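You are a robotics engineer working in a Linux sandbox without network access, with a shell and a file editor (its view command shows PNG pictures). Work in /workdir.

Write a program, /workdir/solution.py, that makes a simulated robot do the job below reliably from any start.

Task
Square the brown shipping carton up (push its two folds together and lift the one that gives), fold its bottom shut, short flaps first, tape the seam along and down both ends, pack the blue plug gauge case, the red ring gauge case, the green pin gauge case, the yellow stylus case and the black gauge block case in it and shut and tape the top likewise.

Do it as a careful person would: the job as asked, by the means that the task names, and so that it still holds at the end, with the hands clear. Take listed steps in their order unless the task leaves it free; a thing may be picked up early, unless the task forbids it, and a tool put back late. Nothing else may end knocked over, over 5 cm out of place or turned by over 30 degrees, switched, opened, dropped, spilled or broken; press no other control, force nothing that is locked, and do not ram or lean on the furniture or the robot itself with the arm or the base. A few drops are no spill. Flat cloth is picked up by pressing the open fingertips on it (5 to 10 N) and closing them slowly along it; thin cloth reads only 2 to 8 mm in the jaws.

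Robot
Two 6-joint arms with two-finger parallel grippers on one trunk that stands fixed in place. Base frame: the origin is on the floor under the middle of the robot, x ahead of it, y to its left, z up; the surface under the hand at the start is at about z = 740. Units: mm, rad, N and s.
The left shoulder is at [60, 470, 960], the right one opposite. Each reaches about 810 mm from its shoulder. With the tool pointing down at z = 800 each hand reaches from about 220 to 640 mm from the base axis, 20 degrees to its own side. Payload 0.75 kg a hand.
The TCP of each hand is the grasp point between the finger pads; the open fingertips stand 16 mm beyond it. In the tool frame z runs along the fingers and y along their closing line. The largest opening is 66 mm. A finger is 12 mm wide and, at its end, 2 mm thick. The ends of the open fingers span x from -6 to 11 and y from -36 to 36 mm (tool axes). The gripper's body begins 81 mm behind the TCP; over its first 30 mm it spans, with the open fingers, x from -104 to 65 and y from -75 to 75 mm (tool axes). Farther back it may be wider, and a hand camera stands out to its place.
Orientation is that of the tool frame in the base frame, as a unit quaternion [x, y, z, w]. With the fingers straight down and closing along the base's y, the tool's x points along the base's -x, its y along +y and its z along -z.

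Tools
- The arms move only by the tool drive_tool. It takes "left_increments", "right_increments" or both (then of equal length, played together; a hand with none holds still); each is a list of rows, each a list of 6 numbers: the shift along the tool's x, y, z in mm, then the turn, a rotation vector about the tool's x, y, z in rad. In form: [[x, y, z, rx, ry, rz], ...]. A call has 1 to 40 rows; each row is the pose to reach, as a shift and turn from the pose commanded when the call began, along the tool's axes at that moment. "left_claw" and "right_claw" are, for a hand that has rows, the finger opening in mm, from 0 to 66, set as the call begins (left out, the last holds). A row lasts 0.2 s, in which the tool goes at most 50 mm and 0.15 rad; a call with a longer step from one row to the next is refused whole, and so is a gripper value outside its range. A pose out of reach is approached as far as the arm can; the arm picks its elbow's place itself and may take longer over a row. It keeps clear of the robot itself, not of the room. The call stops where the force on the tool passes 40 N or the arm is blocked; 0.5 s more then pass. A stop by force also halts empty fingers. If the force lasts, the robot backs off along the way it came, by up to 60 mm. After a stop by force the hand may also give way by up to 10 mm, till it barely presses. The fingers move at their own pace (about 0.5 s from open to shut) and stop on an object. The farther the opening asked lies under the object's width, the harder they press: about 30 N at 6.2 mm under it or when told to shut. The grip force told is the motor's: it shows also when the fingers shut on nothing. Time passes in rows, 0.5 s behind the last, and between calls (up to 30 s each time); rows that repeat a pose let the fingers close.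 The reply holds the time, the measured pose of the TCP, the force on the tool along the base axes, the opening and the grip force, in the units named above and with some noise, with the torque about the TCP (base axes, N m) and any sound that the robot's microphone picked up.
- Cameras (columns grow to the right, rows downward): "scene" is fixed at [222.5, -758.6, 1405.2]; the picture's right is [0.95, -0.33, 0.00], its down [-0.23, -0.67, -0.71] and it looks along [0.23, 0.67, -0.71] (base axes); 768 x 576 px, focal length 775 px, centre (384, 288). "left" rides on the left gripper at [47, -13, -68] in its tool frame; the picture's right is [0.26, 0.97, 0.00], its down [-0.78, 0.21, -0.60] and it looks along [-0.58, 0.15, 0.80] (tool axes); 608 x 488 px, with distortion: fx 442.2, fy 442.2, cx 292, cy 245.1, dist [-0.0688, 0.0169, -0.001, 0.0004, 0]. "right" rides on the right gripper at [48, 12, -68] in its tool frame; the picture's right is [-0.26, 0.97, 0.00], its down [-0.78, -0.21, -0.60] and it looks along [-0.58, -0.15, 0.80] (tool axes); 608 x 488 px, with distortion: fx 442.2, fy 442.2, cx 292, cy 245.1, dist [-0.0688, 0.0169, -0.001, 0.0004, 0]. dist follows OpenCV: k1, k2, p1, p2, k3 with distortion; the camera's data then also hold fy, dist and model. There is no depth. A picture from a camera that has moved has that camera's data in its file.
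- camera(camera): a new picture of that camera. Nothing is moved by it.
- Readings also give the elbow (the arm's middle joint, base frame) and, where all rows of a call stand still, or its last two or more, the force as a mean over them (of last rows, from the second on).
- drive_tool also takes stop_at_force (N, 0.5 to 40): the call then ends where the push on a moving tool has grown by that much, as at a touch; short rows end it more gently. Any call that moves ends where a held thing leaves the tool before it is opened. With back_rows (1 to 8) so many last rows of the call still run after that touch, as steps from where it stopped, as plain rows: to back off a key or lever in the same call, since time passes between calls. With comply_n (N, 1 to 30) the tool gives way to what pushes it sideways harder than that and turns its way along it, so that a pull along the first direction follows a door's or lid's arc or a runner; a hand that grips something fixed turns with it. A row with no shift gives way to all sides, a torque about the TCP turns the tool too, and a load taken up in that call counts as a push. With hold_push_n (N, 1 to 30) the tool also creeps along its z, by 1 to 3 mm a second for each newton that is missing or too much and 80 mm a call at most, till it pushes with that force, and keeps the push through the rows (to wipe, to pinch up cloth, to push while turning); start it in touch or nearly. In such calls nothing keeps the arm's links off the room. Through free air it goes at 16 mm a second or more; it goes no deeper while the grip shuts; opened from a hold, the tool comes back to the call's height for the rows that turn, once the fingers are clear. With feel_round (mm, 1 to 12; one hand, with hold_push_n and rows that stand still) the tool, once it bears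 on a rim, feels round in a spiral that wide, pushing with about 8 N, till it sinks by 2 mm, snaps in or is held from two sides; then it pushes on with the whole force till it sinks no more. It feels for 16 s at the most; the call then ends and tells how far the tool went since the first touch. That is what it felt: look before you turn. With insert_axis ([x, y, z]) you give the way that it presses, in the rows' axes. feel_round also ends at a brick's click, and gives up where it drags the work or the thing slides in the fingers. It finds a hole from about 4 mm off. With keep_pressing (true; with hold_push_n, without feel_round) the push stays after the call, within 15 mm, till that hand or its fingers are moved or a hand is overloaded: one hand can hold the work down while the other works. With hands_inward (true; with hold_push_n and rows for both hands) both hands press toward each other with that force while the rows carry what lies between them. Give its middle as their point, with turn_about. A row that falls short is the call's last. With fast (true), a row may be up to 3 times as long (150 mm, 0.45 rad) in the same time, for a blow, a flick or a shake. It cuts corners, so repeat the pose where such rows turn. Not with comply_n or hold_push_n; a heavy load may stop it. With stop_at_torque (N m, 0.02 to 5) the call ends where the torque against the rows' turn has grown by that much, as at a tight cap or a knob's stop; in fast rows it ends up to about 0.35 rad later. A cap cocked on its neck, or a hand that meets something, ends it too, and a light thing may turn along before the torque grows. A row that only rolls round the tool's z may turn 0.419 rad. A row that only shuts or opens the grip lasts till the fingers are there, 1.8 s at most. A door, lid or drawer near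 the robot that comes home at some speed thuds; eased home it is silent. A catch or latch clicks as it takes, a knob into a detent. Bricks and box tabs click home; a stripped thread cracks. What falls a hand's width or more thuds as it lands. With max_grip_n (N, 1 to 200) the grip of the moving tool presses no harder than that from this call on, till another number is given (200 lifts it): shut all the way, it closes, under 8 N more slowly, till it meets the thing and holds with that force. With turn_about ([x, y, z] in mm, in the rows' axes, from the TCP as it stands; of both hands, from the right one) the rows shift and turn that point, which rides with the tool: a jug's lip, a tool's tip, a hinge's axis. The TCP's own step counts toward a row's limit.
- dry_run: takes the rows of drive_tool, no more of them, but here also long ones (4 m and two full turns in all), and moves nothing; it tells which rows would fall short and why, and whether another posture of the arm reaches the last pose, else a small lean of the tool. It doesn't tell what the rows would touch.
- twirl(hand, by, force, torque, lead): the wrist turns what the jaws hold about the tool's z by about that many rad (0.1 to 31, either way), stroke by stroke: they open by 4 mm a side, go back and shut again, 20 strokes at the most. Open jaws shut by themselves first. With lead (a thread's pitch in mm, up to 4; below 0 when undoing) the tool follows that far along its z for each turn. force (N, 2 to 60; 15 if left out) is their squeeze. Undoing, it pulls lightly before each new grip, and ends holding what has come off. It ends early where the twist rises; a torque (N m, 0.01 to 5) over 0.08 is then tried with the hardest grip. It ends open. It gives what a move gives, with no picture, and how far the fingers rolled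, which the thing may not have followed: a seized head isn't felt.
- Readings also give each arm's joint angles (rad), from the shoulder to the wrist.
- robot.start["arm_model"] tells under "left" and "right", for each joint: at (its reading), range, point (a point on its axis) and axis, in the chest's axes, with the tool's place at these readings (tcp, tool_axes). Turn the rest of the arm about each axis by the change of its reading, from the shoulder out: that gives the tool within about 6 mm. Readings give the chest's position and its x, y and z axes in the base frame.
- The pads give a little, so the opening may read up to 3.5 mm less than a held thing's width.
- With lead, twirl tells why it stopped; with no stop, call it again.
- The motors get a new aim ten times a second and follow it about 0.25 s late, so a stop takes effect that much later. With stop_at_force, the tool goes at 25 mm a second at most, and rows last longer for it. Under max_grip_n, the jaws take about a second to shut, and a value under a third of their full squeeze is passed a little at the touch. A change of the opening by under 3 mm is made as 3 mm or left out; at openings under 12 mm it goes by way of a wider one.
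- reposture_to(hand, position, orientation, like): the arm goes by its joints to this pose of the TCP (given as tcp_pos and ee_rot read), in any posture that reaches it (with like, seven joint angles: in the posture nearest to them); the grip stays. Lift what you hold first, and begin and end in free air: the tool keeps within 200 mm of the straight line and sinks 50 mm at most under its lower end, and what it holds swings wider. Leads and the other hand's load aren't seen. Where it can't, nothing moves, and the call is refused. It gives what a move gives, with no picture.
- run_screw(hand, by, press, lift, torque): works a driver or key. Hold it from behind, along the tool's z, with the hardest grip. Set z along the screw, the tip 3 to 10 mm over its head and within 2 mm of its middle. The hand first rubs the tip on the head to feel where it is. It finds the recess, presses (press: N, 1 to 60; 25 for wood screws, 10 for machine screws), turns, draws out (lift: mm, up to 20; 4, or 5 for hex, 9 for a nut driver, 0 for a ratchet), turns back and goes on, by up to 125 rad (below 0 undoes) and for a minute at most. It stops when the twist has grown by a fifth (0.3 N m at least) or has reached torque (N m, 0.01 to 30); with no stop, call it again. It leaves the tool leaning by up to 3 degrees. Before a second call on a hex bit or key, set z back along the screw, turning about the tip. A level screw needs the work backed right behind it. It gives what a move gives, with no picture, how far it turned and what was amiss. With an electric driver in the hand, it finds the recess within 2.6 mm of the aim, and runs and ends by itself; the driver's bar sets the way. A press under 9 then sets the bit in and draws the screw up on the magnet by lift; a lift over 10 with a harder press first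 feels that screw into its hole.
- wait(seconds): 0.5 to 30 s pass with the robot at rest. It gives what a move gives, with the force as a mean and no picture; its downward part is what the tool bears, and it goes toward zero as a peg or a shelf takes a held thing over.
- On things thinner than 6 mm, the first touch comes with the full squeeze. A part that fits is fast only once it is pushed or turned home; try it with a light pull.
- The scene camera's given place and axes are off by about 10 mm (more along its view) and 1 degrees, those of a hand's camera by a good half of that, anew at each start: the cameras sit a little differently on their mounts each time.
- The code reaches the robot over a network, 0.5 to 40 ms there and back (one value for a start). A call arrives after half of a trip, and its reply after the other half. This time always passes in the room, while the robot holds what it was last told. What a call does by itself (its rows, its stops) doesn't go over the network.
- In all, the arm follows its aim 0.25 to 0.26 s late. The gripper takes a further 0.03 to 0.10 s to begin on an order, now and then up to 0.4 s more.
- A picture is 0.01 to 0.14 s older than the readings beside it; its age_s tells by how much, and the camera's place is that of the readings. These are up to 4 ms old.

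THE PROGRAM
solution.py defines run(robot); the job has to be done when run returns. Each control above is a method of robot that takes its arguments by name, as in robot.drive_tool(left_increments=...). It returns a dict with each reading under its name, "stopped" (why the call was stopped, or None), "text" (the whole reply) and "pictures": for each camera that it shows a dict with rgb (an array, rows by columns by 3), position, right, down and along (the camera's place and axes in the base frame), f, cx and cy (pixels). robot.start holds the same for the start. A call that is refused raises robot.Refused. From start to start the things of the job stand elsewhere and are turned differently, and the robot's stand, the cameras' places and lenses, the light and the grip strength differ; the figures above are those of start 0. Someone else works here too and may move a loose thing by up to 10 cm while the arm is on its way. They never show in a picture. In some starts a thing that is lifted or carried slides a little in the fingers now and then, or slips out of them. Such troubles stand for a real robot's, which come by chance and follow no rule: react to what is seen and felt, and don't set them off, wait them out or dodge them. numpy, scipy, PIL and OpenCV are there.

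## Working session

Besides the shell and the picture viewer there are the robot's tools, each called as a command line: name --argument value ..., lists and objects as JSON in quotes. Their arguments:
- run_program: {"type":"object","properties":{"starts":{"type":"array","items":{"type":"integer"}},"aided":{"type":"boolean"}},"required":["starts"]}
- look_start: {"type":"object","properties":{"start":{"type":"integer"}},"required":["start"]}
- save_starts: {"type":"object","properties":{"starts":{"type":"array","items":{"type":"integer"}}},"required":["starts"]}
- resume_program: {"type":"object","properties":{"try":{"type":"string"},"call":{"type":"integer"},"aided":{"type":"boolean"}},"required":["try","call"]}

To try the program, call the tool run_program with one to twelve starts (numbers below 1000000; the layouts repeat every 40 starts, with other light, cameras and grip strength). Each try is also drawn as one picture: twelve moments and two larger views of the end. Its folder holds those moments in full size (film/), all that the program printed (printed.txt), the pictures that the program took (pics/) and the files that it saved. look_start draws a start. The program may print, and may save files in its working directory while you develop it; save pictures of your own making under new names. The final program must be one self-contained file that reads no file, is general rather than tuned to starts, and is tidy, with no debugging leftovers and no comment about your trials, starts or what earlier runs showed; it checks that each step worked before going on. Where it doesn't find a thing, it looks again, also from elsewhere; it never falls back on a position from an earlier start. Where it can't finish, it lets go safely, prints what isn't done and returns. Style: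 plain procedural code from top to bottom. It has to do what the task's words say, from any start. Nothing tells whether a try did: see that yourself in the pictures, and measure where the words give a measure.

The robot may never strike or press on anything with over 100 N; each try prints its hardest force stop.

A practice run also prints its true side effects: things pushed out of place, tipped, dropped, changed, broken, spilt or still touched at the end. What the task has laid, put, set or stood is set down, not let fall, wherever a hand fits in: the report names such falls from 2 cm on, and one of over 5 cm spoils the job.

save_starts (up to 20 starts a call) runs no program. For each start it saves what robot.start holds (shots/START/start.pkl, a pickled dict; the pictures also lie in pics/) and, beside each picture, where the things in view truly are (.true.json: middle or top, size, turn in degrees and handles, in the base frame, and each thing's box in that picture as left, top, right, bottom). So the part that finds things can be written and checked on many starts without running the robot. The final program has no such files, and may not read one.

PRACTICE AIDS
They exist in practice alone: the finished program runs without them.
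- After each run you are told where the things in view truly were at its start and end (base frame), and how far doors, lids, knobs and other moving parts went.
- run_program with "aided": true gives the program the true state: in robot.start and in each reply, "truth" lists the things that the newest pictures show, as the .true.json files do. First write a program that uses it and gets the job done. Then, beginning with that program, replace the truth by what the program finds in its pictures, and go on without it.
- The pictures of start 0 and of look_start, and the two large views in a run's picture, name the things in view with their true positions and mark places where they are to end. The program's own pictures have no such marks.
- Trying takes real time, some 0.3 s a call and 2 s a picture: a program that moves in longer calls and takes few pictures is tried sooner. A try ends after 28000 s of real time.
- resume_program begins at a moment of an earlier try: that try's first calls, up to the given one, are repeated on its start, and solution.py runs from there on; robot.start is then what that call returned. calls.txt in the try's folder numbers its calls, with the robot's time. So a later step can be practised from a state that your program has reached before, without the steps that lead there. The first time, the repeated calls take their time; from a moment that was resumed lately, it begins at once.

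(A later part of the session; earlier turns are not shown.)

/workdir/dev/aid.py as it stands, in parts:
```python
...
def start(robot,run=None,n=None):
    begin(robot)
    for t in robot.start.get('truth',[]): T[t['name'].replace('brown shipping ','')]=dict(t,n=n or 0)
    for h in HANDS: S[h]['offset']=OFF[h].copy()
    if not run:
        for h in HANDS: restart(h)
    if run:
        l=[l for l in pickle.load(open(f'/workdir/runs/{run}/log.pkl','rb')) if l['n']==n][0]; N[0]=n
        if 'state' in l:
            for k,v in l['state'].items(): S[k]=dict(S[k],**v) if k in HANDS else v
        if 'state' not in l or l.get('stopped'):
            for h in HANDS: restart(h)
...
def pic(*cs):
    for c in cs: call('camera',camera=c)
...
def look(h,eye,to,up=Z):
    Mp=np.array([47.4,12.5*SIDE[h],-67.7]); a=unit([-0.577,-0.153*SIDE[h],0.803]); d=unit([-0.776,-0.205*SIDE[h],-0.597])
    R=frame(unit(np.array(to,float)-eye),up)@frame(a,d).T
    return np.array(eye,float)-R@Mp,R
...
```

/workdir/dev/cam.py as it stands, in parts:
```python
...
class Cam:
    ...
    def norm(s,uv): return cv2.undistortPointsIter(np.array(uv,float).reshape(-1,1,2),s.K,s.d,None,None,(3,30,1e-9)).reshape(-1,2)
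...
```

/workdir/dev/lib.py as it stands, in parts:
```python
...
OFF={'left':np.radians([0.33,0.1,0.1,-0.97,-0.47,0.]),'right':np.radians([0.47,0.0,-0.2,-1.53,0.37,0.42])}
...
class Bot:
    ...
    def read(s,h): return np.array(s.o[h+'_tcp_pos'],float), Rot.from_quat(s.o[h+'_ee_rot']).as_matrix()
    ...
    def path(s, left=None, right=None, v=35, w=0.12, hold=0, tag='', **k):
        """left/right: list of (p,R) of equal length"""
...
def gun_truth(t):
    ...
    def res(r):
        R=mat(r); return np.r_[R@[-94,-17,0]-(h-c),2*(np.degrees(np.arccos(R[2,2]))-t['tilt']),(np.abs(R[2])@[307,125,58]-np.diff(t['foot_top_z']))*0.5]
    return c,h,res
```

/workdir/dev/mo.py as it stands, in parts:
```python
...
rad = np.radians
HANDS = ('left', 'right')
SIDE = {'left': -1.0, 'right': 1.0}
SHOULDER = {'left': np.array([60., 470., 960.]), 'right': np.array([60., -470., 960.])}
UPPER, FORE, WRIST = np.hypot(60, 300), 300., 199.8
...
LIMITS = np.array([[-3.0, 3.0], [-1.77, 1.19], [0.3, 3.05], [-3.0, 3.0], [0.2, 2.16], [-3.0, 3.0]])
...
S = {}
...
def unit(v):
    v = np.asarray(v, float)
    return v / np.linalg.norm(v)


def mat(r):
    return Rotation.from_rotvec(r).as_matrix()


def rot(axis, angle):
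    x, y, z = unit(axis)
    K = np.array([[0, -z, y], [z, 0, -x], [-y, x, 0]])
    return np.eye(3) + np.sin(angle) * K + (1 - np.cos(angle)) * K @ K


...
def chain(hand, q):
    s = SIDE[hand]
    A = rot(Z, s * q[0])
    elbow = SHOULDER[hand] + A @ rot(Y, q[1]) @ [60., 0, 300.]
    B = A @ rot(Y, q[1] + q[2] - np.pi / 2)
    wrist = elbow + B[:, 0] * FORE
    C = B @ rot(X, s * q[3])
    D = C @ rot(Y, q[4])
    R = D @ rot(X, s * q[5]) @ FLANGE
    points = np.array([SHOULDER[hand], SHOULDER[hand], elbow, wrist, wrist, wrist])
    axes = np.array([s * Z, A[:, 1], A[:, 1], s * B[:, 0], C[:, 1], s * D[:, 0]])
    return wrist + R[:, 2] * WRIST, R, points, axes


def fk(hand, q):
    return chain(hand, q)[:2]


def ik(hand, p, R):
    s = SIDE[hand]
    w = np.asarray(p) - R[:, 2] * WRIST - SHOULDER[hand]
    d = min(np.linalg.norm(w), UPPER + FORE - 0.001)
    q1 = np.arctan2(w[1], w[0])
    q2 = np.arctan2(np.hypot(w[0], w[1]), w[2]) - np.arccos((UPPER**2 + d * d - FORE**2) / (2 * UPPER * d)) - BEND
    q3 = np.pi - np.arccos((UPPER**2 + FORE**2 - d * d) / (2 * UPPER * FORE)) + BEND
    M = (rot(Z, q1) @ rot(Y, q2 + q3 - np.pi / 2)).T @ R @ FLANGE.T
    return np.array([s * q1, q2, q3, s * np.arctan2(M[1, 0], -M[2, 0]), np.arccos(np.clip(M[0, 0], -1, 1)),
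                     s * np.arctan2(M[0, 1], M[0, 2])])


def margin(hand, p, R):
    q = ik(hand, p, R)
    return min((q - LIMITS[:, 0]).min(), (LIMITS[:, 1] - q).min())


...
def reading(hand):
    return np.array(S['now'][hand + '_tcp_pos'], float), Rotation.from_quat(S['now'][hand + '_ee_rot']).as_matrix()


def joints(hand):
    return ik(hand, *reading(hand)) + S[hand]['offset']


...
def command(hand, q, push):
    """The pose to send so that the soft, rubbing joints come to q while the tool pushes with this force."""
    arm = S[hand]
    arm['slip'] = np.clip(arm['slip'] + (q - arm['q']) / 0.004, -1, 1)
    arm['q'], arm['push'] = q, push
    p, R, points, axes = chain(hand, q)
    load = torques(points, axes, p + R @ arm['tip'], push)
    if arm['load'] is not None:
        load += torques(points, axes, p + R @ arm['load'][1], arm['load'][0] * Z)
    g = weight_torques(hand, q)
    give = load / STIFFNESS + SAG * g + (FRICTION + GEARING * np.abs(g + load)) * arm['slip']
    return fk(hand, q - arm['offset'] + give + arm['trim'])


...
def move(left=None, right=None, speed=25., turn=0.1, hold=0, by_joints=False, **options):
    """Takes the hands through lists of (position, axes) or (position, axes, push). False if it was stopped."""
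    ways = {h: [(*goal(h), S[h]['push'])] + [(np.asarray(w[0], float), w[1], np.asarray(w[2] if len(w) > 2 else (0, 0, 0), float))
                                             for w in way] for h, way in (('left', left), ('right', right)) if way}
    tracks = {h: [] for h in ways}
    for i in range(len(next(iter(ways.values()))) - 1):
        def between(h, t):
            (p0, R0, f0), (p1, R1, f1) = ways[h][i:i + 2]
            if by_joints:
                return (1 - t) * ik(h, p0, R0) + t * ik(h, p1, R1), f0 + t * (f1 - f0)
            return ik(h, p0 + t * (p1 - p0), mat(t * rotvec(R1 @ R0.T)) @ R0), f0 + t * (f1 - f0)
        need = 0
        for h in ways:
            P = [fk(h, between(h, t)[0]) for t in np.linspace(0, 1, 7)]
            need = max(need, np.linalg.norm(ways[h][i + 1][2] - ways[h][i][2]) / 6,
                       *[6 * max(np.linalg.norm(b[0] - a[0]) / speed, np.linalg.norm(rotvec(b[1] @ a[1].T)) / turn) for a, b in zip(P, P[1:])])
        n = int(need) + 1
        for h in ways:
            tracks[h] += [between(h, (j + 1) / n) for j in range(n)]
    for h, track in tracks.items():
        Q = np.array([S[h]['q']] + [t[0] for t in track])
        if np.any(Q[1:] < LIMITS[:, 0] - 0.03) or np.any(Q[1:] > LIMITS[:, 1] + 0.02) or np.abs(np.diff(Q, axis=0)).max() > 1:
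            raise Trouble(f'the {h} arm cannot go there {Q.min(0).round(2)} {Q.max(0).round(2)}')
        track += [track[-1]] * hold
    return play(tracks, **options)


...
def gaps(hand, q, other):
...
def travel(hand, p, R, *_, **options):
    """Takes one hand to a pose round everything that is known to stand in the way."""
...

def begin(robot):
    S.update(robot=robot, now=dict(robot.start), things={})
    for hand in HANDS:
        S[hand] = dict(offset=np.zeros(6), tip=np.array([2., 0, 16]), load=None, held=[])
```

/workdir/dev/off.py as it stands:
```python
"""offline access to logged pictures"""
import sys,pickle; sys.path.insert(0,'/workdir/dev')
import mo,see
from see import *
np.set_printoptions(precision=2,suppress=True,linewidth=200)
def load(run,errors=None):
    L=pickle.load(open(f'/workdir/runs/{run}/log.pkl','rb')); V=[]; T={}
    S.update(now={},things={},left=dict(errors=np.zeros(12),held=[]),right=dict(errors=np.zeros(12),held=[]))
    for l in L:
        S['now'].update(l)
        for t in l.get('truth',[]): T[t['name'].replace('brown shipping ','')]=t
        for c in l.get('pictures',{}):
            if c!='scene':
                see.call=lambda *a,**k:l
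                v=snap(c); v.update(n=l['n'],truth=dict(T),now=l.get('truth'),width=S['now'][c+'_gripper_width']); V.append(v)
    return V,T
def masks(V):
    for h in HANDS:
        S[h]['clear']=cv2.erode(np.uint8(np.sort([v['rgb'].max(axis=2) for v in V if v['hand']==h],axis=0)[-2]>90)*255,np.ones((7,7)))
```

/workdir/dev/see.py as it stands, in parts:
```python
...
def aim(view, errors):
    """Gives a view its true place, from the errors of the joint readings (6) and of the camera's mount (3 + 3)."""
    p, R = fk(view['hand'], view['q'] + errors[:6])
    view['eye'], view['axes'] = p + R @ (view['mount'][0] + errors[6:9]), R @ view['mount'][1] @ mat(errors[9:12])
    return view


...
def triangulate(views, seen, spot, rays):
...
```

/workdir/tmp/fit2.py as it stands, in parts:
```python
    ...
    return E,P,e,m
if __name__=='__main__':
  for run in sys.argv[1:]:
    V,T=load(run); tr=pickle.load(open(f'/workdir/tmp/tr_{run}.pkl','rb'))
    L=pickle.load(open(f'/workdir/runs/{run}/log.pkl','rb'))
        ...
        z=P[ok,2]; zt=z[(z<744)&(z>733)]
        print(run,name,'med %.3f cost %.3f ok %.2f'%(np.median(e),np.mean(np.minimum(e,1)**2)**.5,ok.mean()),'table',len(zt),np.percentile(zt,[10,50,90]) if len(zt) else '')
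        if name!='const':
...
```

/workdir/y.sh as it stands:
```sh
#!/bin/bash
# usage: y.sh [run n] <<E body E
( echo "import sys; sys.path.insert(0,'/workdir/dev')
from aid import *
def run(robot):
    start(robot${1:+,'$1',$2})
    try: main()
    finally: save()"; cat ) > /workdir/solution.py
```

```bash
cd /workdir; cat > tmp/fit3.py <<'E'
import sys,time; sys.path.insert(0,'/workdir/dev')
from off import *
def fit(V,tr,bp,br,prior=True):
    seen,spot,rays=tr
    sp=np.r_[[.04]*6+[6]*3+[.01]*3,[bp]*3,[br]*2]; x=np.zeros(2*len(sp))
    def setx(x):
        E=x.reshape(2,-1)*sp
        for v in V:
            e=E[HANDS.index(v['hand'])]; aim(v,e); G=mat(np.r_[e[15:17],0]); s=SHOULDER[v['hand']]
            v['eye']=s+G@(v['eye']-s)+e[12:15]; v['axes']=G@v['axes']
        return E
    def res(x,w,on):
        setx(x); P,r=triangulate(V,seen,spot,rays); return np.r_[(r*w[:,None]).ravel(),x*.5,(P[on,2]-740)*.3]
    on=np.zeros(spot.max()+1,bool)
    for s in (30,10,4,2,1,1,1):
        setx(x); P,r=triangulate(V,seen,spot,rays); e=np.linalg.norm(r,axis=1); m=np.zeros(spot.max()+1); np.maximum.at(m,spot,e)
        w=1/np.sqrt(1+(m[spot]/s)**4)
        x=least_squares(res,x,args=(w,on),max_nfev=3).x
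    E=setx(x); P,r=triangulate(V,seen,spot,rays); e=np.linalg.norm(r,axis=1); m=np.zeros(spot.max()+1); np.maximum.at(m,spot,e)
    return E,P,e,m
if __name__=='__main__':
  for run in sys.argv[1:]:
    V,T=load(run); tr=pickle.load(open(f'/workdir/tmp/tr_{run}.pkl','rb'))
    for bp,br in ((1e-6,1e-9),(5,1e-9),(1e-6,.01),(5,.01)):
        E,P,e,m=fit(V,tr,bp,br); ok=m<2
        z=P[ok,2]; zt=z[(z<744)&(z>730)]
        cs=[]
        for k,t in T.items():
            if 'case' in k:
                near=ok&(np.linalg.norm(P[:,:2]-t['centre'][:2],axis=1)<16)
                if near.any(): cs.append(np.median(P[near,2])-t['foot_top_z'][1])
        print(run,bp,br,'med %.3f cost %.3f ok %.2f'%(np.median(e),np.mean(np.minimum(e,1)**2)**.5,ok.mean()),'table',len(zt),np.median(zt).round(1),np.round(cs,1),E[:,12:15].round(1).ravel(),np.degrees(E[:,15:]).ravel())
E
python3 tmp/fit3.py 056_start{27,7,22,9,13,15} 2>&1 | grep -v -i warn | cut -c1-200
```

```text
  return _methods._mean(a, axis=axis, dtype=dtype,
  ret = ret.dtype.type(ret / rcount)
056_start27 1e-06 1e-09 med 0.445 cost 0.648 ok 0.70 table 30 735.6 [ 1.5 -1.3 -3.9  0.6] [-0.  0.  0. -0. -0.  0.] [ 0. -0.  0.  0.]
056_start27 5 1e-09 med 0.312 cost 0.474 ok 0.96 table 43 737.8 [-3.2 -2.6 -2.7 -3.7 -2.8] [ 0.3  4.4 -1.5 -0.3 -4.4  1.5] [-0.  0. -0.  0.]
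056_start27 1e-06 0.01 med 0.417 cost 0.596 ok 0.84 table 27 736.3 [-8.1 -7.  -8.  -7.2 -7.5] [ 0.  0.  0. -0. -0. -0.] [ 0.61  0.82 -0.85 -0.82]
056_start27 5 0.01 med 0.315 cost 0.470 ok 0.96 table 43 737.6 [-3.3 -2.7 -2.8 -3.6 -2.8] [ 0.4  4.3 -0.5 -0.4 -4.3  0.5] [ 0.07  0.15  0.03 -0.15]
056_start7 1e-06 1e-09 med 0.304 cost 0.479 ok 0.92 table 0 nan [6.4 6.2 4.7 5.8 5.5] [-0. -0. -0. -0.  0. -0.] [-0. -0.  0.  0.]
056_start7 5 1e-09 med 0.249 cost 0.429 ok 0.96 table 1 743.7 [3.1 3.6 2.8 2.8 3.2] [-0.4  0.6 -4.2  0.4 -0.6  4.2] [ 0. -0. -0. -0.]
056_start7 1e-06 0.01 med 0.236 cost 0.429 ok 0.96 table 1 742.6 [3.9 3.5 2.6 3.3 3. ] [ 0.  0. -0. -0. -0.  0.] [ 0.68 -0.09  0.45  0.09]
056_start7 5 0.01 med 0.240 cost 0.428 ok 0.96 table 1 743.2 [3.7 3.9 2.8 3.  3.3] [-0.4  0.6 -2.7  0.4 -0.6  2.7] [ 0.34 -0.14  0.24  0.14]
056_start22 1e-06 1e-09 med 0.319 cost 0.469 ok 0.96 table 110 739.9 [-1.2 -1.6 -0.8 -0.3 -0.2] [ 0.  0.  0. -0. -0. -0.] [ 0. -0.  0. -0.]
056_start22 5 1e-09 med 0.289 cost 0.442 ok 0.96 table 109 739.8 [-0.5 -0.5 -0.4 -0.2  0.1] [-0.1  1.3  0.2  0.1 -1.3 -0.2] [ 0.  0. -0.  0.]
056_start22 1e-06 0.01 med 0.235 cost 0.400 ok 0.96 table 109 739.3 [-0.6 -0.4 -0.5 -0.8 -0.2] [-0.  0. -0. -0.  0.  0.] [ 0.44 -0.2  -0.26  0.2 ]
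056_start22 5 0.01 med 0.235 cost 0.399 ok 0.96 table 109 739.3 [-0.9 -0.7 -0.7 -1.  -0.5] [-0.1 -0.3 -0.4  0.1  0.3  0.4] [ 0.43 -0.21 -0.35  0.21]
056_start9 1e-06 1e-09 med 0.275 cost 0.417 ok 0.97 table 23 739.2 [-0.2 -0.2 -0.  -0.1 -0.3] [-0. -0.  0. -0.  0.  0.] [ 0.  0. -0.  0.]
056_start9 5 1e-09 med 0.224 cost 0.381 ok 0.96 table 23 739.3 [ 0.  -0.  -0.1  0.  -0.1] [-0.5 -1.1  0.   0.5  1.1 -0. ] [ 0.  0. -0. -0.]
056_start9 1e-06 0.01 med 0.251 cost 0.396 ok 0.96 table 23 738.9 [0.8 0.9 0.6 0.6 0.7] [-0. -0. -0.  0.  0. -0.] [-0.07 -0.13  0.27  0.13]
056_start9 5 0.01 med 0.225 cost 0.380 ok 0.96 table 23 739.3 [ 0.1  0.1 -0.1  0.1 -0.1] [-0.5 -1.1 -0.1  0.5  1.1  0.1] [ 0.02 -0.04  0.01  0.04]
056_start13 1e-06 1e-09 med 0.285 cost 0.422 ok 0.97 table 21 740.4 [2.8 3.1 1.8 1.2 2.5] [-0.  0. -0. -0. -0.  0.] [ 0. -0.  0.  0.]
056_start13 5 1e-09 med 0.278 cost 0.416 ok 0.97 table 21 740.0 [2.7 3.  1.8 1.6 2.4] [-0.  -0.5  0.5  0.   0.5 -0.5] [-0.  0. -0. -0.]
056_start13 1e-06 0.01 med 0.280 cost 0.418 ok 0.97 table 21 740.2 [2.9 3.2 1.9 1.4 2.6] [ 0.  0. -0. -0. -0.  0.] [-0.01 -0.08  0.02  0.08]
056_start13 5 0.01 med 0.278 cost 0.414 ok 0.97 table 21 740.3 [2.5 2.9 1.6 1.4 2.3] [-0.  -0.6  0.2  0.   0.6 -0.2] [ 0.02 -0.02 -0.07  0.02]
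056_start15 1e-06 1e-09 med 0.312 cost 0.478 ok 0.95 table 125 741.9 [1.7 1.3 1.6 1.9 1.6] [ 0.  0.  0.  0.  0. -0.] [ 0.  0.  0. -0.]
056_start15 5 1e-09 med 0.312 cost 0.470 ok 0.96 table 124 742.1 [1.7 1.2 1.6 2.  1.6] [ 0.2  0.4  0.6 -0.2 -0.4 -0.6] [-0. -0.  0.  0.]
056_start15 1e-06 0.01 med 0.280 cost 0.449 ok 0.96 table 125 741.1 [0.7 0.4 0.1 0.5 0.3] [-0. -0.  0.  0.  0.  0.] [ 0.03  0.13 -0.34 -0.13]
056_start15 5 0.01 med 0.280 cost 0.448 ok 0.96 table 125 741.0 [0.6 0.2 0.2 0.4 0.3] [ 0.2 -0.3  0.7 -0.2  0.3 -0.7] [ 0.14  0.14 -0.3  -0.14]
```

```bash
cd /workdir; python3 - <<'E'
import pickle,sys
sys.path.insert(0,'dev')
from mo import *
np.set_printoptions(precision=3,suppress=True,linewidth=200)
for s in (0,27):
    st=pickle.load(open(f'shots/{s}/start.pkl','rb'))
    for h in HANDS:
        m=st['arm_model'][h]
        if s==0: print([j['range'] for j in m['joints']] if 'joints' in m else m)
        q=ik(h,np.array(st[h+'_tcp_pos']),Rotation.from_quat(st[h+'_ee_rot']).as_matrix())
        print(q,st[h+'_joint angles'],st[h+'_ee_rot'],st[h+'_tcp_pos'])
E
cat dev/lib.py | sed -n 1,141p
```

```text
{'at': [0.9334, 0.43563, 0.0, 1.25646, 0.00401, 1.46381, 0.93131], 'range': [[-3.05433, 3.05433], [-1.81514, 1.22173], [0.0, 0.0], [0.03491, 3.10669], [-3.05433, 3.05433], [-1.8326, 2.19911], [-3.05433, 3.05433]], 'point': [[60.0, 470.0, -48.0], [60.0, 470.0, 0.0], [60.0, 470.0, 0.0], [167.5, 324.9, 246.8], [285.6, 165.3, 222.6], [344.7, 85.5, 210.5], [343.4, 86.5, 105.8]], 'axis': [[0.0, 0.0, -1.0], [0.8037, 0.595, 0.0], [0.0, 0.0, 0.0], [0.8037, 0.595, 0.0], [-0.5907, 0.7978, 0.1211], [0.8034, 0.5954, -0.004], [0.0117, -0.0092, 0.9999]], 'slides': [False, False, False, False, False, False, False], 'tcp': [342.4, 87.4, 10.8], 'tool_axes': [[-0.9999, 0.0009, 0.011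], [0.001, 1.0, 0.0092], [-0.011, 0.0092, -0.9999]]}
[0.934 0.434 1.258 0.002 1.463 0.932] [0.934, 0.436, 0.0, 1.257, 0.003, 1.464, 0.932] [0.001, 1.0, 0.005, -0.005] [342.4, 87.4, 970.9]
{'at': [0.56426, 0.16755, 0.0, 1.64462, -0.0007, 1.34059, 0.56043], 'range': [[-3.05433, 3.05433], [-1.81514, 1.22173], [0.0, 0.0], [0.03491, 3.10669], [-3.05433, 3.05433], [-1.8326, 2.19911], [-3.05433, 3.05433]], 'point': [[60.0, -470.0, -48.0], [60.0, -470.0, 0.0], [60.0, -470.0, 0.0], [151.9, -411.8, 285.9], [316.0, -308.0, 238.1], [398.0, -256.0, 214.2], [397.1, -256.7, 109.4]], 'axis': [[0.0, 0.0, 1.0], [-0.5349, 0.8449, 0.0], [0.0, 0.0, 0.0], [-0.5349, 0.8449, 0.0], [0.8204, 0.5194, -0.239], [-0.535, 0.8448, -0.0007], [-0.009, -0.0066, -0.9999]], 'slides': [False, False, False, False, False, False, False], 'tcp': [396.3, -257.3, 14.4], 'tool_axes': [[-1.0, -0.0033, 0.0083], [-0.0033, 1.0, -0.0065], [-0.0082, -0.0066, -0.9999]]}
[ 0.565  0.166  1.646 -0.003  1.34   0.562] [0.564, 0.168, 0.0, 1.644, 0.0, 1.34, 0.56] [-0.002, 1.0, -0.004, -0.004] [396.3, -257.3, 974.4]
[ 0.424 -0.041  1.814 -0.     1.378  0.424] [0.422, -0.038, 0.0, 1.812, 0.002, 1.379, 0.421] [0.0, 1.0, 0.002, -0.004] [369.6, 330.4, 1002.2]
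[ 1.105  0.648  0.617 -0.     1.889  1.103] [1.105, 0.649, 0.0, 0.616, 0.0, 1.89, 1.103] [-0.001, 1.0, -0.006, -0.003] [290.1, -12.1, 1053.2]
import sys, pickle, time
sys.path.insert(0,'/workdir/dev')
from kin import *
np.set_printoptions(precision=1, suppress=True, linewidth=200)
HANDS=('left','right')
OFF={'left':np.radians([0.33,0.1,0.1,-0.97,-0.47,0.]),'right':np.radians([0.47,0.0,-0.2,-1.53,0.37,0.42])}
def near(h,p,R,q0):
    c=[q for q in (ik(h,p,R),ik(h,p,R,True)) if q is not None]
    if not c: return None
    return min(c,key=lambda q:np.abs((q-q0+np.pi)%(2*np.pi)-np.pi).sum())
def shift(h,p,R,q0,sg):
    q=near(h,p,R,q0)
    if q is None:
        a,A=fk(h,q0); c,C=fk(h,q0+sg*OFF[h]); return p+c-a,C@A.T@R,q0
    return (*fk(h,q+sg*OFF[h]),q)
class Bot:
    def __init__(s, robot, cmd=None):
        s.r=robot; s.o=dict(robot.start); s.log=[]; s.T={}; s.n=0
        s.note(robot.start)
        s.cmd={h:s.meas(h) for h in HANDS}; s.raw={h:s.read(h) for h in HANDS}
    def note(s,o):
        s.o.update(o)
        for t in o.get('truth',[]): s.T[t['name'].replace('brown shipping ','')]=dict(t,n=s.n)
        s.log.append(dict(o,n=s.n,cmd=dict(getattr(s,'cmd',{})),raw=dict(getattr(s,'raw',{}))))
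    def read(s,h): return np.array(s.o[h+'_tcp_pos'],float), Rot.from_quat(s.o[h+'_ee_rot']).as_matrix()
    def meas(s,h): return shift(h,*s.read(h),s.q(h),1)[:2]
    def q(s,h): return np.delete(np.array(s.o[h+'_joint angles']),2)
    def call(s,name,**k):
        o=getattr(s.r,name)(**k); s.n+=1; s.note(o); return o
    def pic(s,*cs):
        for c in cs: o=s.call('camera',camera=c)
        return o['pictures'][cs[-1]]
    def angles(s):
        out=[]
        for k,t in sorted(s.T.items()):
            if t['n']==s.n and 'now' in t and abs(t['now'])>3 and 'back wall' not in k: out.append(''.join(w[0] for w in k.split()[1:]).upper()+f"={t['now']:.0f}")
        for k in ('carton','red tape gun'):
            t=s.T.get(k)
            if t and t['n']==s.n: out.append(f"{k[-3:]}{np.array(t['centre']).astype(int)} y{t.get('yaw')} t{t.get('tilt')}")
        return ' '.join(out)
    def show(s,hs,tag=''):
        if getattr(s,'quiet',0): return
        for h in hs:
            p,R=s.meas(h); cp,cR=s.cmd[h]
            print(f"#{s.n} {tag} {h[0]} p{p.round().astype(int)} e{(p-cp).round().astype(int)} r{np.degrees(rv(R@cR.T)).round().astype(int)} F{np.array(s.o[h+'_ft_force']).round().astype(int)} w{s.o[h+'_gripper_width']:.0f}", (s.o['stopped'] or '')[11:75], end=' | ')
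        print(s.angles())
        for k in s.log[-1]:
            if not k.startswith(('left_','right_','chest','left joints','right joints')) and k not in('stopped','text','time_s','truth','pictures','n','cmd','raw','stops so far') and not k.startswith('stopped'): print('   >>',k,s.log[-1][k])
    def path(s, left=None, right=None, v=35, w=0.12, hold=0, tag='', **k):
        """left/right: list of (p,R) of equal length"""
        W={h:[s.cmd[h]]+[(np.array(p,float),R) for p,R in l] for h,l in (('left',left),('right',right)) if l}
        P={h:[] for h in W}
        for i in range(len(next(iter(W.values())))-1):
            n=max(int(max(np.linalg.norm(W[h][i+1][0]-W[h][i][0])/v,np.linalg.norm(rv(W[h][i+1][1]@W[h][i][1].T))/w))+1 for h in W)
            for h in W:
                (p0,A),(p1,B)=W[h][i:i+2]; r=rv(B@A.T)
                P[h]+=[(p0+(p1-p0)*(j+1)/n,mat(r*(j+1)/n)@A) for j in range(n)]
        for h in W:
            P[h]+=[P[h][-1]]*hold
            worst=max(reach(h,*x) for x in P[h])
            if worst>600: print('  !! reach',h,worst)
        N=len(next(iter(P.values())))
        for a in range(0,N,40):
            kk=dict(k); off={}
            for h in W:
                p0,A=s.raw[h]; q=s.q(h); rows=[]
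                for p,R in P[h][a:a+40]:
                    p,R,q=shift(h,p,R,q,-1)
                    if abs(q[4])<0.15 or np.any(q<LIM[:,0]) or np.any(q>LIM[:,1]): raise RuntimeError(f'joint {h} {q} {p}')
                    rows.append([float(x) for x in np.r_[A.T@(p-p0),rv(A.T@R)]])
                kk[h+'_increments']=rows; s.raw[h]=(p,R)
                s.cmd[h]=P[h][a:a+40][-1]
            o=s.call('drive_tool',**kk)
            if o['stopped']:
                for h in W: s.cmd[h]=s.meas(h); s.raw[h]=s.read(h)
                s.log[-1].update(cmd=dict(s.cmd),raw=dict(s.raw))
                break
        s.show(W,tag)
        return o
    def go(s,h,p,R=None,**k):
        return s.path(**{h:[(p,s.cmd[h][1] if R is None else R)]},**k)
    def by(s,h,d,**k): return s.go(h,s.cmd[h][0]+np.array(d,float),**k)
    def claw(s,h,w,hold=2,**k): return s.path(**{h:[s.cmd[h]],h+'_claw':w},hold=hold,**k)
    def post(s,h,p,R,like=None):
        k={} if like is None else dict(like=[float(x) for x in np.insert(like,2,0)])
        s.cmd[h]=(np.array(p,float),R); p,R,_=shift(h,p,R,s.q(h) if like is None else like,-1); s.raw[h]=(p,R)
        o=s.call('reposture_to',hand=h,position=[float(x) for x in p],orientation=[float(x) for x in Rot.from_matrix(R).as_quat()],**k)
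        s.show([h],'post'); return o
    def fine(s,h,p,R=None,n=3,tol=1.5,**k):
        R=s.cmd[h][1] if R is None else R; p=np.array(p,float); s.quiet=True; s.go(h,p,R,**k)
        for i in range(n):
            m,M=s.meas(h)
            if np.linalg.norm(m-p)<tol: break
            s.go(h,s.cmd[h][0]+p-m,R@M.T@s.cmd[h][1])
        s.quiet=False; print('fine',h,s.meas(h)[0]-p,np.degrees(rv(s.meas(h)[1]@R.T)),'#',s.n)
    def resume(s,run,n):
        l=[l for l in pickle.load(open(f'/workdir/runs/{run}/log.pkl','rb')) if l['n']==n][0]; s.cmd=l['cmd']; s.raw=l['raw']; s.n=n
    def save(s): pickle.dump(s.log,open('log.pkl','wb'))
def resume_cmd(run,n):
    L=pickle.load(open(f'/workdir/runs/{run}/log.pkl','rb'))
    return [l for l in L if l['n']==n][0]['cmd']
rad=np.radians
def carton_truth(things):
    """origin = middle of the front wall's inner face; columns: a (to the right wall), b (to the top), c (to the back wall)"""
    T={t['name'].replace('brown shipping carton','').strip():t for t in things if 'carton' in t['name']}
    th=None
    for k in ('left wall','right wall','back wall'):
        if k in T: th=rad(T[k]['now'] if k!='back wall' else 180-T[k]['now'])
    def model(th):
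        d=np.array([np.cos(th),0,np.sin(th)]); n=np.array([np.sin(th),0,-np.cos(th)])
        Wl={'front':(np.zeros(3),Z),'right':(115*X+80*d,-n),'back':(160*d,-Z),'left':(-115*X+80*d,n)}
        A=[];B=[]
        for k,t in T.items():
            w=k.split()
            if k=='': A.append(-1.5*Z);B.append(t['centre'])
            elif k=='inside': pass
            elif w[1]=='wall': m,i=Wl[w[0]]; A.append(m-1.5*i);B.append(t['centre'])
            else:
                m,i=Wl[w[0]]; s=1 if w[1]=='top' else -1; f=rad(t['now'])
                pv=m-1.5*i+s*Y*(50.5 if w[0] in('front','back') else 47)
                A+=[pv,pv+40*(np.cos(f)*s*Y+np.sin(f)*i)]; B+=[t['pivot'],t['centre']]
        A=np.array(A);B=np.array(B,float)
        U,S,V=np.linalg.svd((B-B.mean(0)).T@(A-A.mean(0))); R=U@np.diag([1,1,np.linalg.det(U@V)])@V
        p=B.mean(0)-R@A.mean(0)
        return np.abs(A@R.T+p-B).max(),p,R,th
    if th is None: return min((model(t) for t in rad(np.arange(0,130,1.))),key=lambda r:r[0])[1:]
    return model(th)[1:]
Bot.ct=lambda s: carton_truth(s.o['truth'])

def look(h,eye,at,up=Z):
    """tool pose that puts the hand camera at eye, looking at `at`"""
    Mp=np.array([47.4,12.5*SIDE[h],-67.7]); a=unit([-0.577,-0.153*SIDE[h],0.803]); d=unit([-0.776,-0.205*SIDE[h],-0.597])
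    f=unit(np.array(at,float)-eye); R=frame(f,up)@frame(a,d).T
    return np.array(eye,float)-R@Mp,R
def gun_truth(t):
    """roll-centre origin (mid height) and axes from centre, handle, yaw, tilt (ambiguous near vertical; fit)"""
    from scipy.optimize import least_squares
    c=np.array(t['centre']); h=np.array(t['handles'][0]); best=None
    def res(r):
        R=mat(r); return np.r_[R@[-94,-17,0]-(h-c),2*(np.degrees(np.arccos(R[2,2]))-t['tilt']),(np.abs(R[2])@[307,125,58]-np.diff(t['foot_top_z']))*0.5]
    return c,h,res
```

```bash
cd /workdir; mkdir -p old; cp dev/mo.py dev/see.py dev/aid.py dev/off.py old/; python3 - <<'E'
s=open('dev/mo.py').read()
s=s.replace("""    s = SIDE[hand]
    A = rot(Z, s * q[0])
    elbow = SHOULDER[hand] + A @ rot(Y, q[1]) @ [60., 0, 300.]
""","""    s, (foot, G) = SIDE[hand], S[hand]['foot']
    A = G @ rot(Z, s * q[0])
    elbow = foot + A @ rot(Y, q[1]) @ [60., 0, 300.]
""")
s=s.replace("""    points = np.array([SHOULDER[hand], SHOULDER[hand], elbow, wrist, wrist, wrist])
    axes = np.array([s * Z, A""","""    points = np.array([foot, foot, elbow, wrist, wrist, wrist])
    axes = np.array([s * G[:, 2], A""")
s=s.replace("""    s = SIDE[hand]
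    w = np.asarray(p) - R[:, 2] * WRIST - SHOULDER[hand]
""","""    s, (foot, G) = SIDE[hand], S[hand]['foot']
    w = (np.asarray(p) - R[:, 2] * WRIST - foot) @ G
""")
s=s.replace("M = (rot(Z, q1) @","M = (G @ rot(Z, q1) @")
s=s.replace("""    q = ik(hand, p, R)
    return min(""","""    q = ik(hand, p, R) - S[hand]['offset']
    return min(""")
s=s.replace("""    return ik(hand, *reading(hand)) + S[hand]['offset']
""","""    (p, R), (foot, G) = reading(hand), S[hand]['foot']
    return ik(hand, foot + G @ (p - SHOULDER[hand]), G @ R) + S[hand]['offset']
""")
s=s.replace("""    return fk(hand, q - arm['offset'] + give + arm['trim'])
""","""    (p, R), (foot, G) = fk(hand, q - arm['offset'] + give + arm['trim']), arm['foot']
    return SHOULDER[hand] + (p - foot) @ G, G.T @ R
""")
s=s.replace("Q = np.array([S[h]['q']] + [t[0] for t in track])","Q = np.array([S[h]['q']] + [t[0] for t in track]) - S[h]['offset']")
s=s.replace("""def begin(robot):
    S.update(robot=robot, now=dict(robot.start), things={})
    for hand in HANDS:
        S[hand] = dict(offset=np.zeros(6), tip=np.array([2., 0, 16]), load=None, held=[])""","""def trust(hand, errors):
    \"\"\"Takes on the errors of the joint readings (6), of the camera's mount (3 + 3) and of the arm's foot (3 + 2).\"\"\"
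    S[hand].update(offset=errors[:6], mount=(errors[6:9], mat(errors[9:12])), foot=(SHOULDER[hand] + errors[12:15], mat([*errors[15:], 0])))


def begin(robot):
    S.update(robot=robot, now=dict(robot.start), things={})
    for hand in HANDS:
        S[hand] = dict(tip=np.array([2., 0, 16]), load=None, held=[])
        trust(hand, np.zeros(17))""")
open('dev/mo.py','w').write(s)
s=open('dev/aid.py').read()
s=s.replace("for h in HANDS: S[h]['offset']=OFF[h].copy()","for h in HANDS: S[h]['offset']=OFF[h].copy() if run else np.zeros(6)")
open('dev/aid.py','w').write(s)
E
cat > tmp/design.py <<'E'
import sys,json,time; sys.path.insert(0,'/workdir/dev')
from aid import *
np.set_printoptions(precision=2,suppress=True,linewidth=200)
rng=np.random.default_rng(1)
h=sys.argv[1]; sg=SIDE[h]
class Rb: start={'left_gripper_width':66,'right_gripper_width':66}
begin(Rb)
S['things']['table']=(np.array([500,0,700.]),np.eye(3),np.array([900,1500,140.]))
S['things']['card']=(np.array([500+108,-170,740+144.]),rot(Y,rad(37)),np.array([5,600,180.]))
far=np.array([[0,0,5000,1.]])
Mp=np.array([47.4,12.4*sg,-67.4]); MR=np.array([[-.256*sg,-.776,-.577],[.967,-.205*sg,-.153*sg],[0,-.597,.802]])
def cam(q,x):
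    trust(h,x*np.r_[[1]*6,[1000]*3,1,1,1,[1000]*3,1,1]); p,R=fk(h,q+x[:6]); o=p+R@(Mp+x[6:9]*1000),R@MR@mat(x[9:12]); trust(h,np.zeros(17)); return o
lay=[(314,-8),(510,-200),(450,-200),(410,-100),(340,-120),(480,-30)]
F=[]
for x,y in lay:
    F+=[[x+20+a,y+260+b,772] for a in(-70,0,70) for b in(-45,45)]+[[x+a,y+b,753] for a,b in((0,-230),(0,-160),(0,-100),(-90,-40),(90,-40),(-100,90),(100,90),(0,-380),(-60,-380))]
F=np.array(F,float); nl=len(lay); nf=len(F)//nl
ylo,yhi=(-760,60) if h=='right' else (-200,400)
COV=np.array([[x,y,742.] for x in np.arange(180,720,45) for y in np.arange(ylo,yhi,45)])
def seen(q,G):
    p,R=cam(q,np.zeros(17)); c=(G-p)@R; u=c[:,0]/c[:,2]*442+292; v=c[:,1]/c[:,2]*442+245
    return (c[:,2]>0)&(u>10)&(u<598)&(v>10)&(v<478)&((v<110)|((u>175)&(u<470)))&(np.linalg.norm(G-p,axis=1)<650),c
C=[]
while len(C)<1200:
    eye=rng.uniform([200,-650 if sg>0 else -100,980],[520,60 if sg>0 else 420,1250]); to=np.r_[np.clip(eye[:2]+rng.normal(size=2)*170,[330,-560 if sg>0 else -200],[560,100 if sg>0 else 200]),742]
    a=rng.uniform(0,2*np.pi); p,R=look(h,eye,to,np.array([np.cos(a),np.sin(a),0]))
    if margin(h,p,R)<0.12: continue
    q=ik(h,p,R)
    if gaps(h,q,far).min()<25 or unit(to-eye)[2]>-0.75: continue
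    m,c=seen(q,F)
    if m.sum()<20: continue
    p0,R0=cam(q,np.zeros(17)); J=[]
    for k in range(17):
        x=np.zeros(17); x[k]=1e-5; p1,R1=cam(q,x); c1=(F-p1)@R1; J.append(((c1[:,:2]/c1[:,2:]-c[:,:2]/c[:,2:])*442/1e-5))
    JP=np.zeros((len(F),2,3)); JP[:,0,0]=JP[:,1,1]=442/c[:,2]; JP[:,:,2]=-442*c[:,:2]/c[:,2:]**2
    J=np.stack(J,-1)*m[:,None,None]; JP=(JP@R0.T)*m[:,None,None]
    C.append((q,seen(q,COV)[0],np.einsum('nij,nik->njk',J,J),np.einsum('nij,nik->njk',J,JP),np.einsum('nij,nik->njk',JP,JP)))
W=[]
while len(W)<60:
    q=rng.uniform(LIMITS[:,0],LIMITS[:,1]); p,R=fk(h,q)
    if 280<p[0]<520 and (-520<p[1]<0 if sg>0 else -150<p[1]<250) and 750<p[2]<1000 and R[2,2]<-0.1:
        J=np.zeros((3,17)); J[:,:6]=np.stack([(fk(h,q+1e-5*e)[0]-p)/1e-5 for e in np.eye(6)],1); J[:,12:15]=np.eye(3)*1000
        J[:,15:]=np.stack([np.cross(e,p-SHOULDER[h]) for e in (X,Y)],1); W.append(J)
W=np.vstack(W); WW=W.T@W/60
PR=np.diag(1/np.array([.002]+[.03]*5+[.006]*3+[.01]*3+[.0003,.0003,.004,.005,.005])**2)
def score(ix):
    A,B,D=(sum(C[i][k] for i in ix) for k in(2,3,4)); D=D+np.diag([1e-4,1e-4,.3])
    H=(A-B@np.linalg.inv(D)@B.transpose(0,2,1)).reshape(nl,nf,17,17).sum(1)+PR
    e=np.sqrt(np.einsum('ij,nji->n',WW,np.linalg.inv(H)))
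    cnt=sum(C[i][1].astype(int) for i in ix)
    return np.sqrt((e**2).mean())+6*np.mean(np.exp(-cnt/1.0)),e,np.mean(cnt>=1),np.mean(cnt>=2)
NV=int(sys.argv[2]); ix=list(rng.choice(len(C),NV))
for it in range(12000):
    j=list(ix); j[it%NV]=rng.integers(len(C))
    if it==0: best=score(ix)
    s=score(j)
    if s[0]<best[0]: ix,best=j,s
print(best)
Q=[C[i][0] for i in ix]; cur=np.array([-.6,-.3,1.9,0,1.5,0])
def L(o): return sum(np.abs((a-b)*[3,3,2,1,1,1]).max() for a,b in zip([cur]+o,o+[cur]))
for it in range(20000):
    a,b=sorted(rng.choice(NV+1,2,replace=False)); n=Q[:a]+Q[a:b][::-1]+Q[b:]
    if L(n)<L(Q): Q=n
for q in Q:
    p,R=cam(q,np.zeros(17)); print(q.round(2).tolist(),p.round(),(p+R[:,2]*(742-p[2])/R[2,2]).round()[:2],seen(q,F)[0].sum())
print([q.round(2).tolist() for q in Q])
E
(python3 tmp/design.py left 9 > tmp/dl.txt &  python3 tmp/design.py right 11 > tmp/dr.txt; wait); cat tmp/dl.txt tmp/dr.txt
```

```text
(np.float64(1.9664487603885847), array([1.67, 1.83, 1.68, 1.64, 1.68, 1.71]), np.float64(1.0), np.float64(0.9702380952380952))
[0.35, 0.69, 0.98, 0.8, 1.66, 0.04] [ 467.  212. 1050.] [560. -30.] 38
[1.1, 0.25, 1.19, -0.12, 2.04, 0.49] [ 201.  145. 1157.] [456. 200.] 33
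[1.44, 0.6, 0.72, -0.91, 1.5, -2.25] [ 261.  -58. 1211.] [417. -61.] 36
[1.33, -0.04, 1.96, -1.12, 0.54, -1.79] [ 247.   64. 1135.] [ 330. -103.] 35
[1.17, -0.68, 2.44, -0.67, 1.08, -1.02] [ 226.  358. 1088.] [330.  97.] 50
[0.17, 0.15, 1.26, 0.65, 2.0, 0.51] [ 364.  326. 1220.] [451. 200.] 36
[0.15, 0.2, 1.23, 0.78, 1.63, 1.15] [ 444.  285. 1224.] [523. 198.] 42
[0.31, 0.08, 1.61, 0.51, 1.16, 2.48] [ 482.  264. 1125.] [330. 200.] 35
[-0.45, -0.98, 2.71, 1.25, 1.34, 1.1] [ 212.  388. 1132.] [395. 200.] 43
[[0.35, 0.69, 0.98, 0.8, 1.66, 0.04], [1.1, 0.25, 1.19, -0.12, 2.04, 0.49], [1.44, 0.6, 0.72, -0.91, 1.5, -2.25], [1.33, -0.04, 1.96, -1.12, 0.54, -1.79], [1.17, -0.68, 2.44, -0.67, 1.08, -1.02], [0.17, 0.15, 1.26, 0.65, 2.0, 0.51], [0.15, 0.2, 1.23, 0.78, 1.63, 1.15], [0.31, 0.08, 1.61, 0.51, 1.16, 2.48], [-0.45, -0.98, 2.71, 1.25, 1.34, 1.1]]
(np.float64(1.8214351250985308), array([1.63, 1.46, 1.34, 1.41, 1.43, 1.51]), np.float64(0.9956140350877193), np.float64(0.956140350877193))
[0.4, 0.09, 1.61, 0.08, 1.06, -2.13] [ 486. -333. 1095.] [434. -37.] 47
[0.79, -0.21, 1.59, -0.27, 1.96, -0.93] [ 260. -351. 1211.] [ 330. -201.] 39
[1.53, 0.69, 1.09, -1.16, 1.61, -1.51] [ 221.   33. 1084.] [427.  14.] 34
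[1.3, -0.43, 2.8, -2.13, 0.66, -0.73] [ 210. -253. 1040.] [330. -90.] 47
[0.94, -0.94, 2.33, -0.4, 1.19, 2.71] [ 204. -329. 1159.] [ 358. -492.] 20
[0.35, -0.01, 1.38, 0.59, 1.97, 0.4] [ 294. -294. 1233.] [ 414. -130.] 45
[0.71, 0.58, 0.98, 0.09, 1.72, 2.26] [ 438.  -89. 1048.] [ 330. -332.] 29
[-0.3, -0.32, 1.77, 0.38, 1.8, 0.53] [ 282. -458. 1193.] [ 426. -535.] 23
[-0.79, -0.08, 1.55, 0.67, 1.77, 1.46] [ 371. -614. 1221.] [ 330. -560.] 20
[-0.82, 0.1, 1.58, 0.51, 1.96, -0.17] [ 293. -640. 1144.] [ 483. -560.] 20
[-1.23, -0.39, 2.79, 0.98, 1.58, 0.4] [ 206. -504. 1035.] [ 330. -372.] 34
[[0.4, 0.09, 1.61, 0.08, 1.06, -2.13], [0.79, -0.21, 1.59, -0.27, 1.96, -0.93], [1.53, 0.69, 1.09, -1.16, 1.61, -1.51], [1.3, -0.43, 2.8, -2.13, 0.66, -0.73], [0.94, -0.94, 2.33, -0.4, 1.19, 2.71], [0.35, -0.01, 1.38, 0.59, 1.97, 0.4], [0.71, 0.58, 0.98, 0.09, 1.72, 2.26], [-0.3, -0.32, 1.77, 0.38, 1.8, 0.53], [-0.79, -0.08, 1.55, 0.67, 1.77, 1.46], [-0.82, 0.1, 1.58, 0.51, 1.96, -0.17], [-1.23, -0.39, 2.79, 0.98, 1.58, 0.4]]
```

```bash
cd /workdir; ./y.sh <<E
VIEWS={'left':$(tail -1 tmp/dl.txt),'right':$(tail -1 tmp/dr.txt)}
def main():
    S['things']['table']=(np.array([500,0,700.]),np.eye(3),np.array([900,1500,140.]))
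    S['things']['card']=(np.array([608,-170,884.]),rot(Y,rad(37)),np.array([5,600,180.]))
    for h in HANDS: travel(h,*fk(h,VIEWS[h][-1]),speed=40,turn=0.14)
    for h in HANDS:
        for q in VIEWS[h]:
            travel(h,*fk(h,q),speed=40,turn=0.14,hold=1); pic(h)
E
```

```text
(no output)
```

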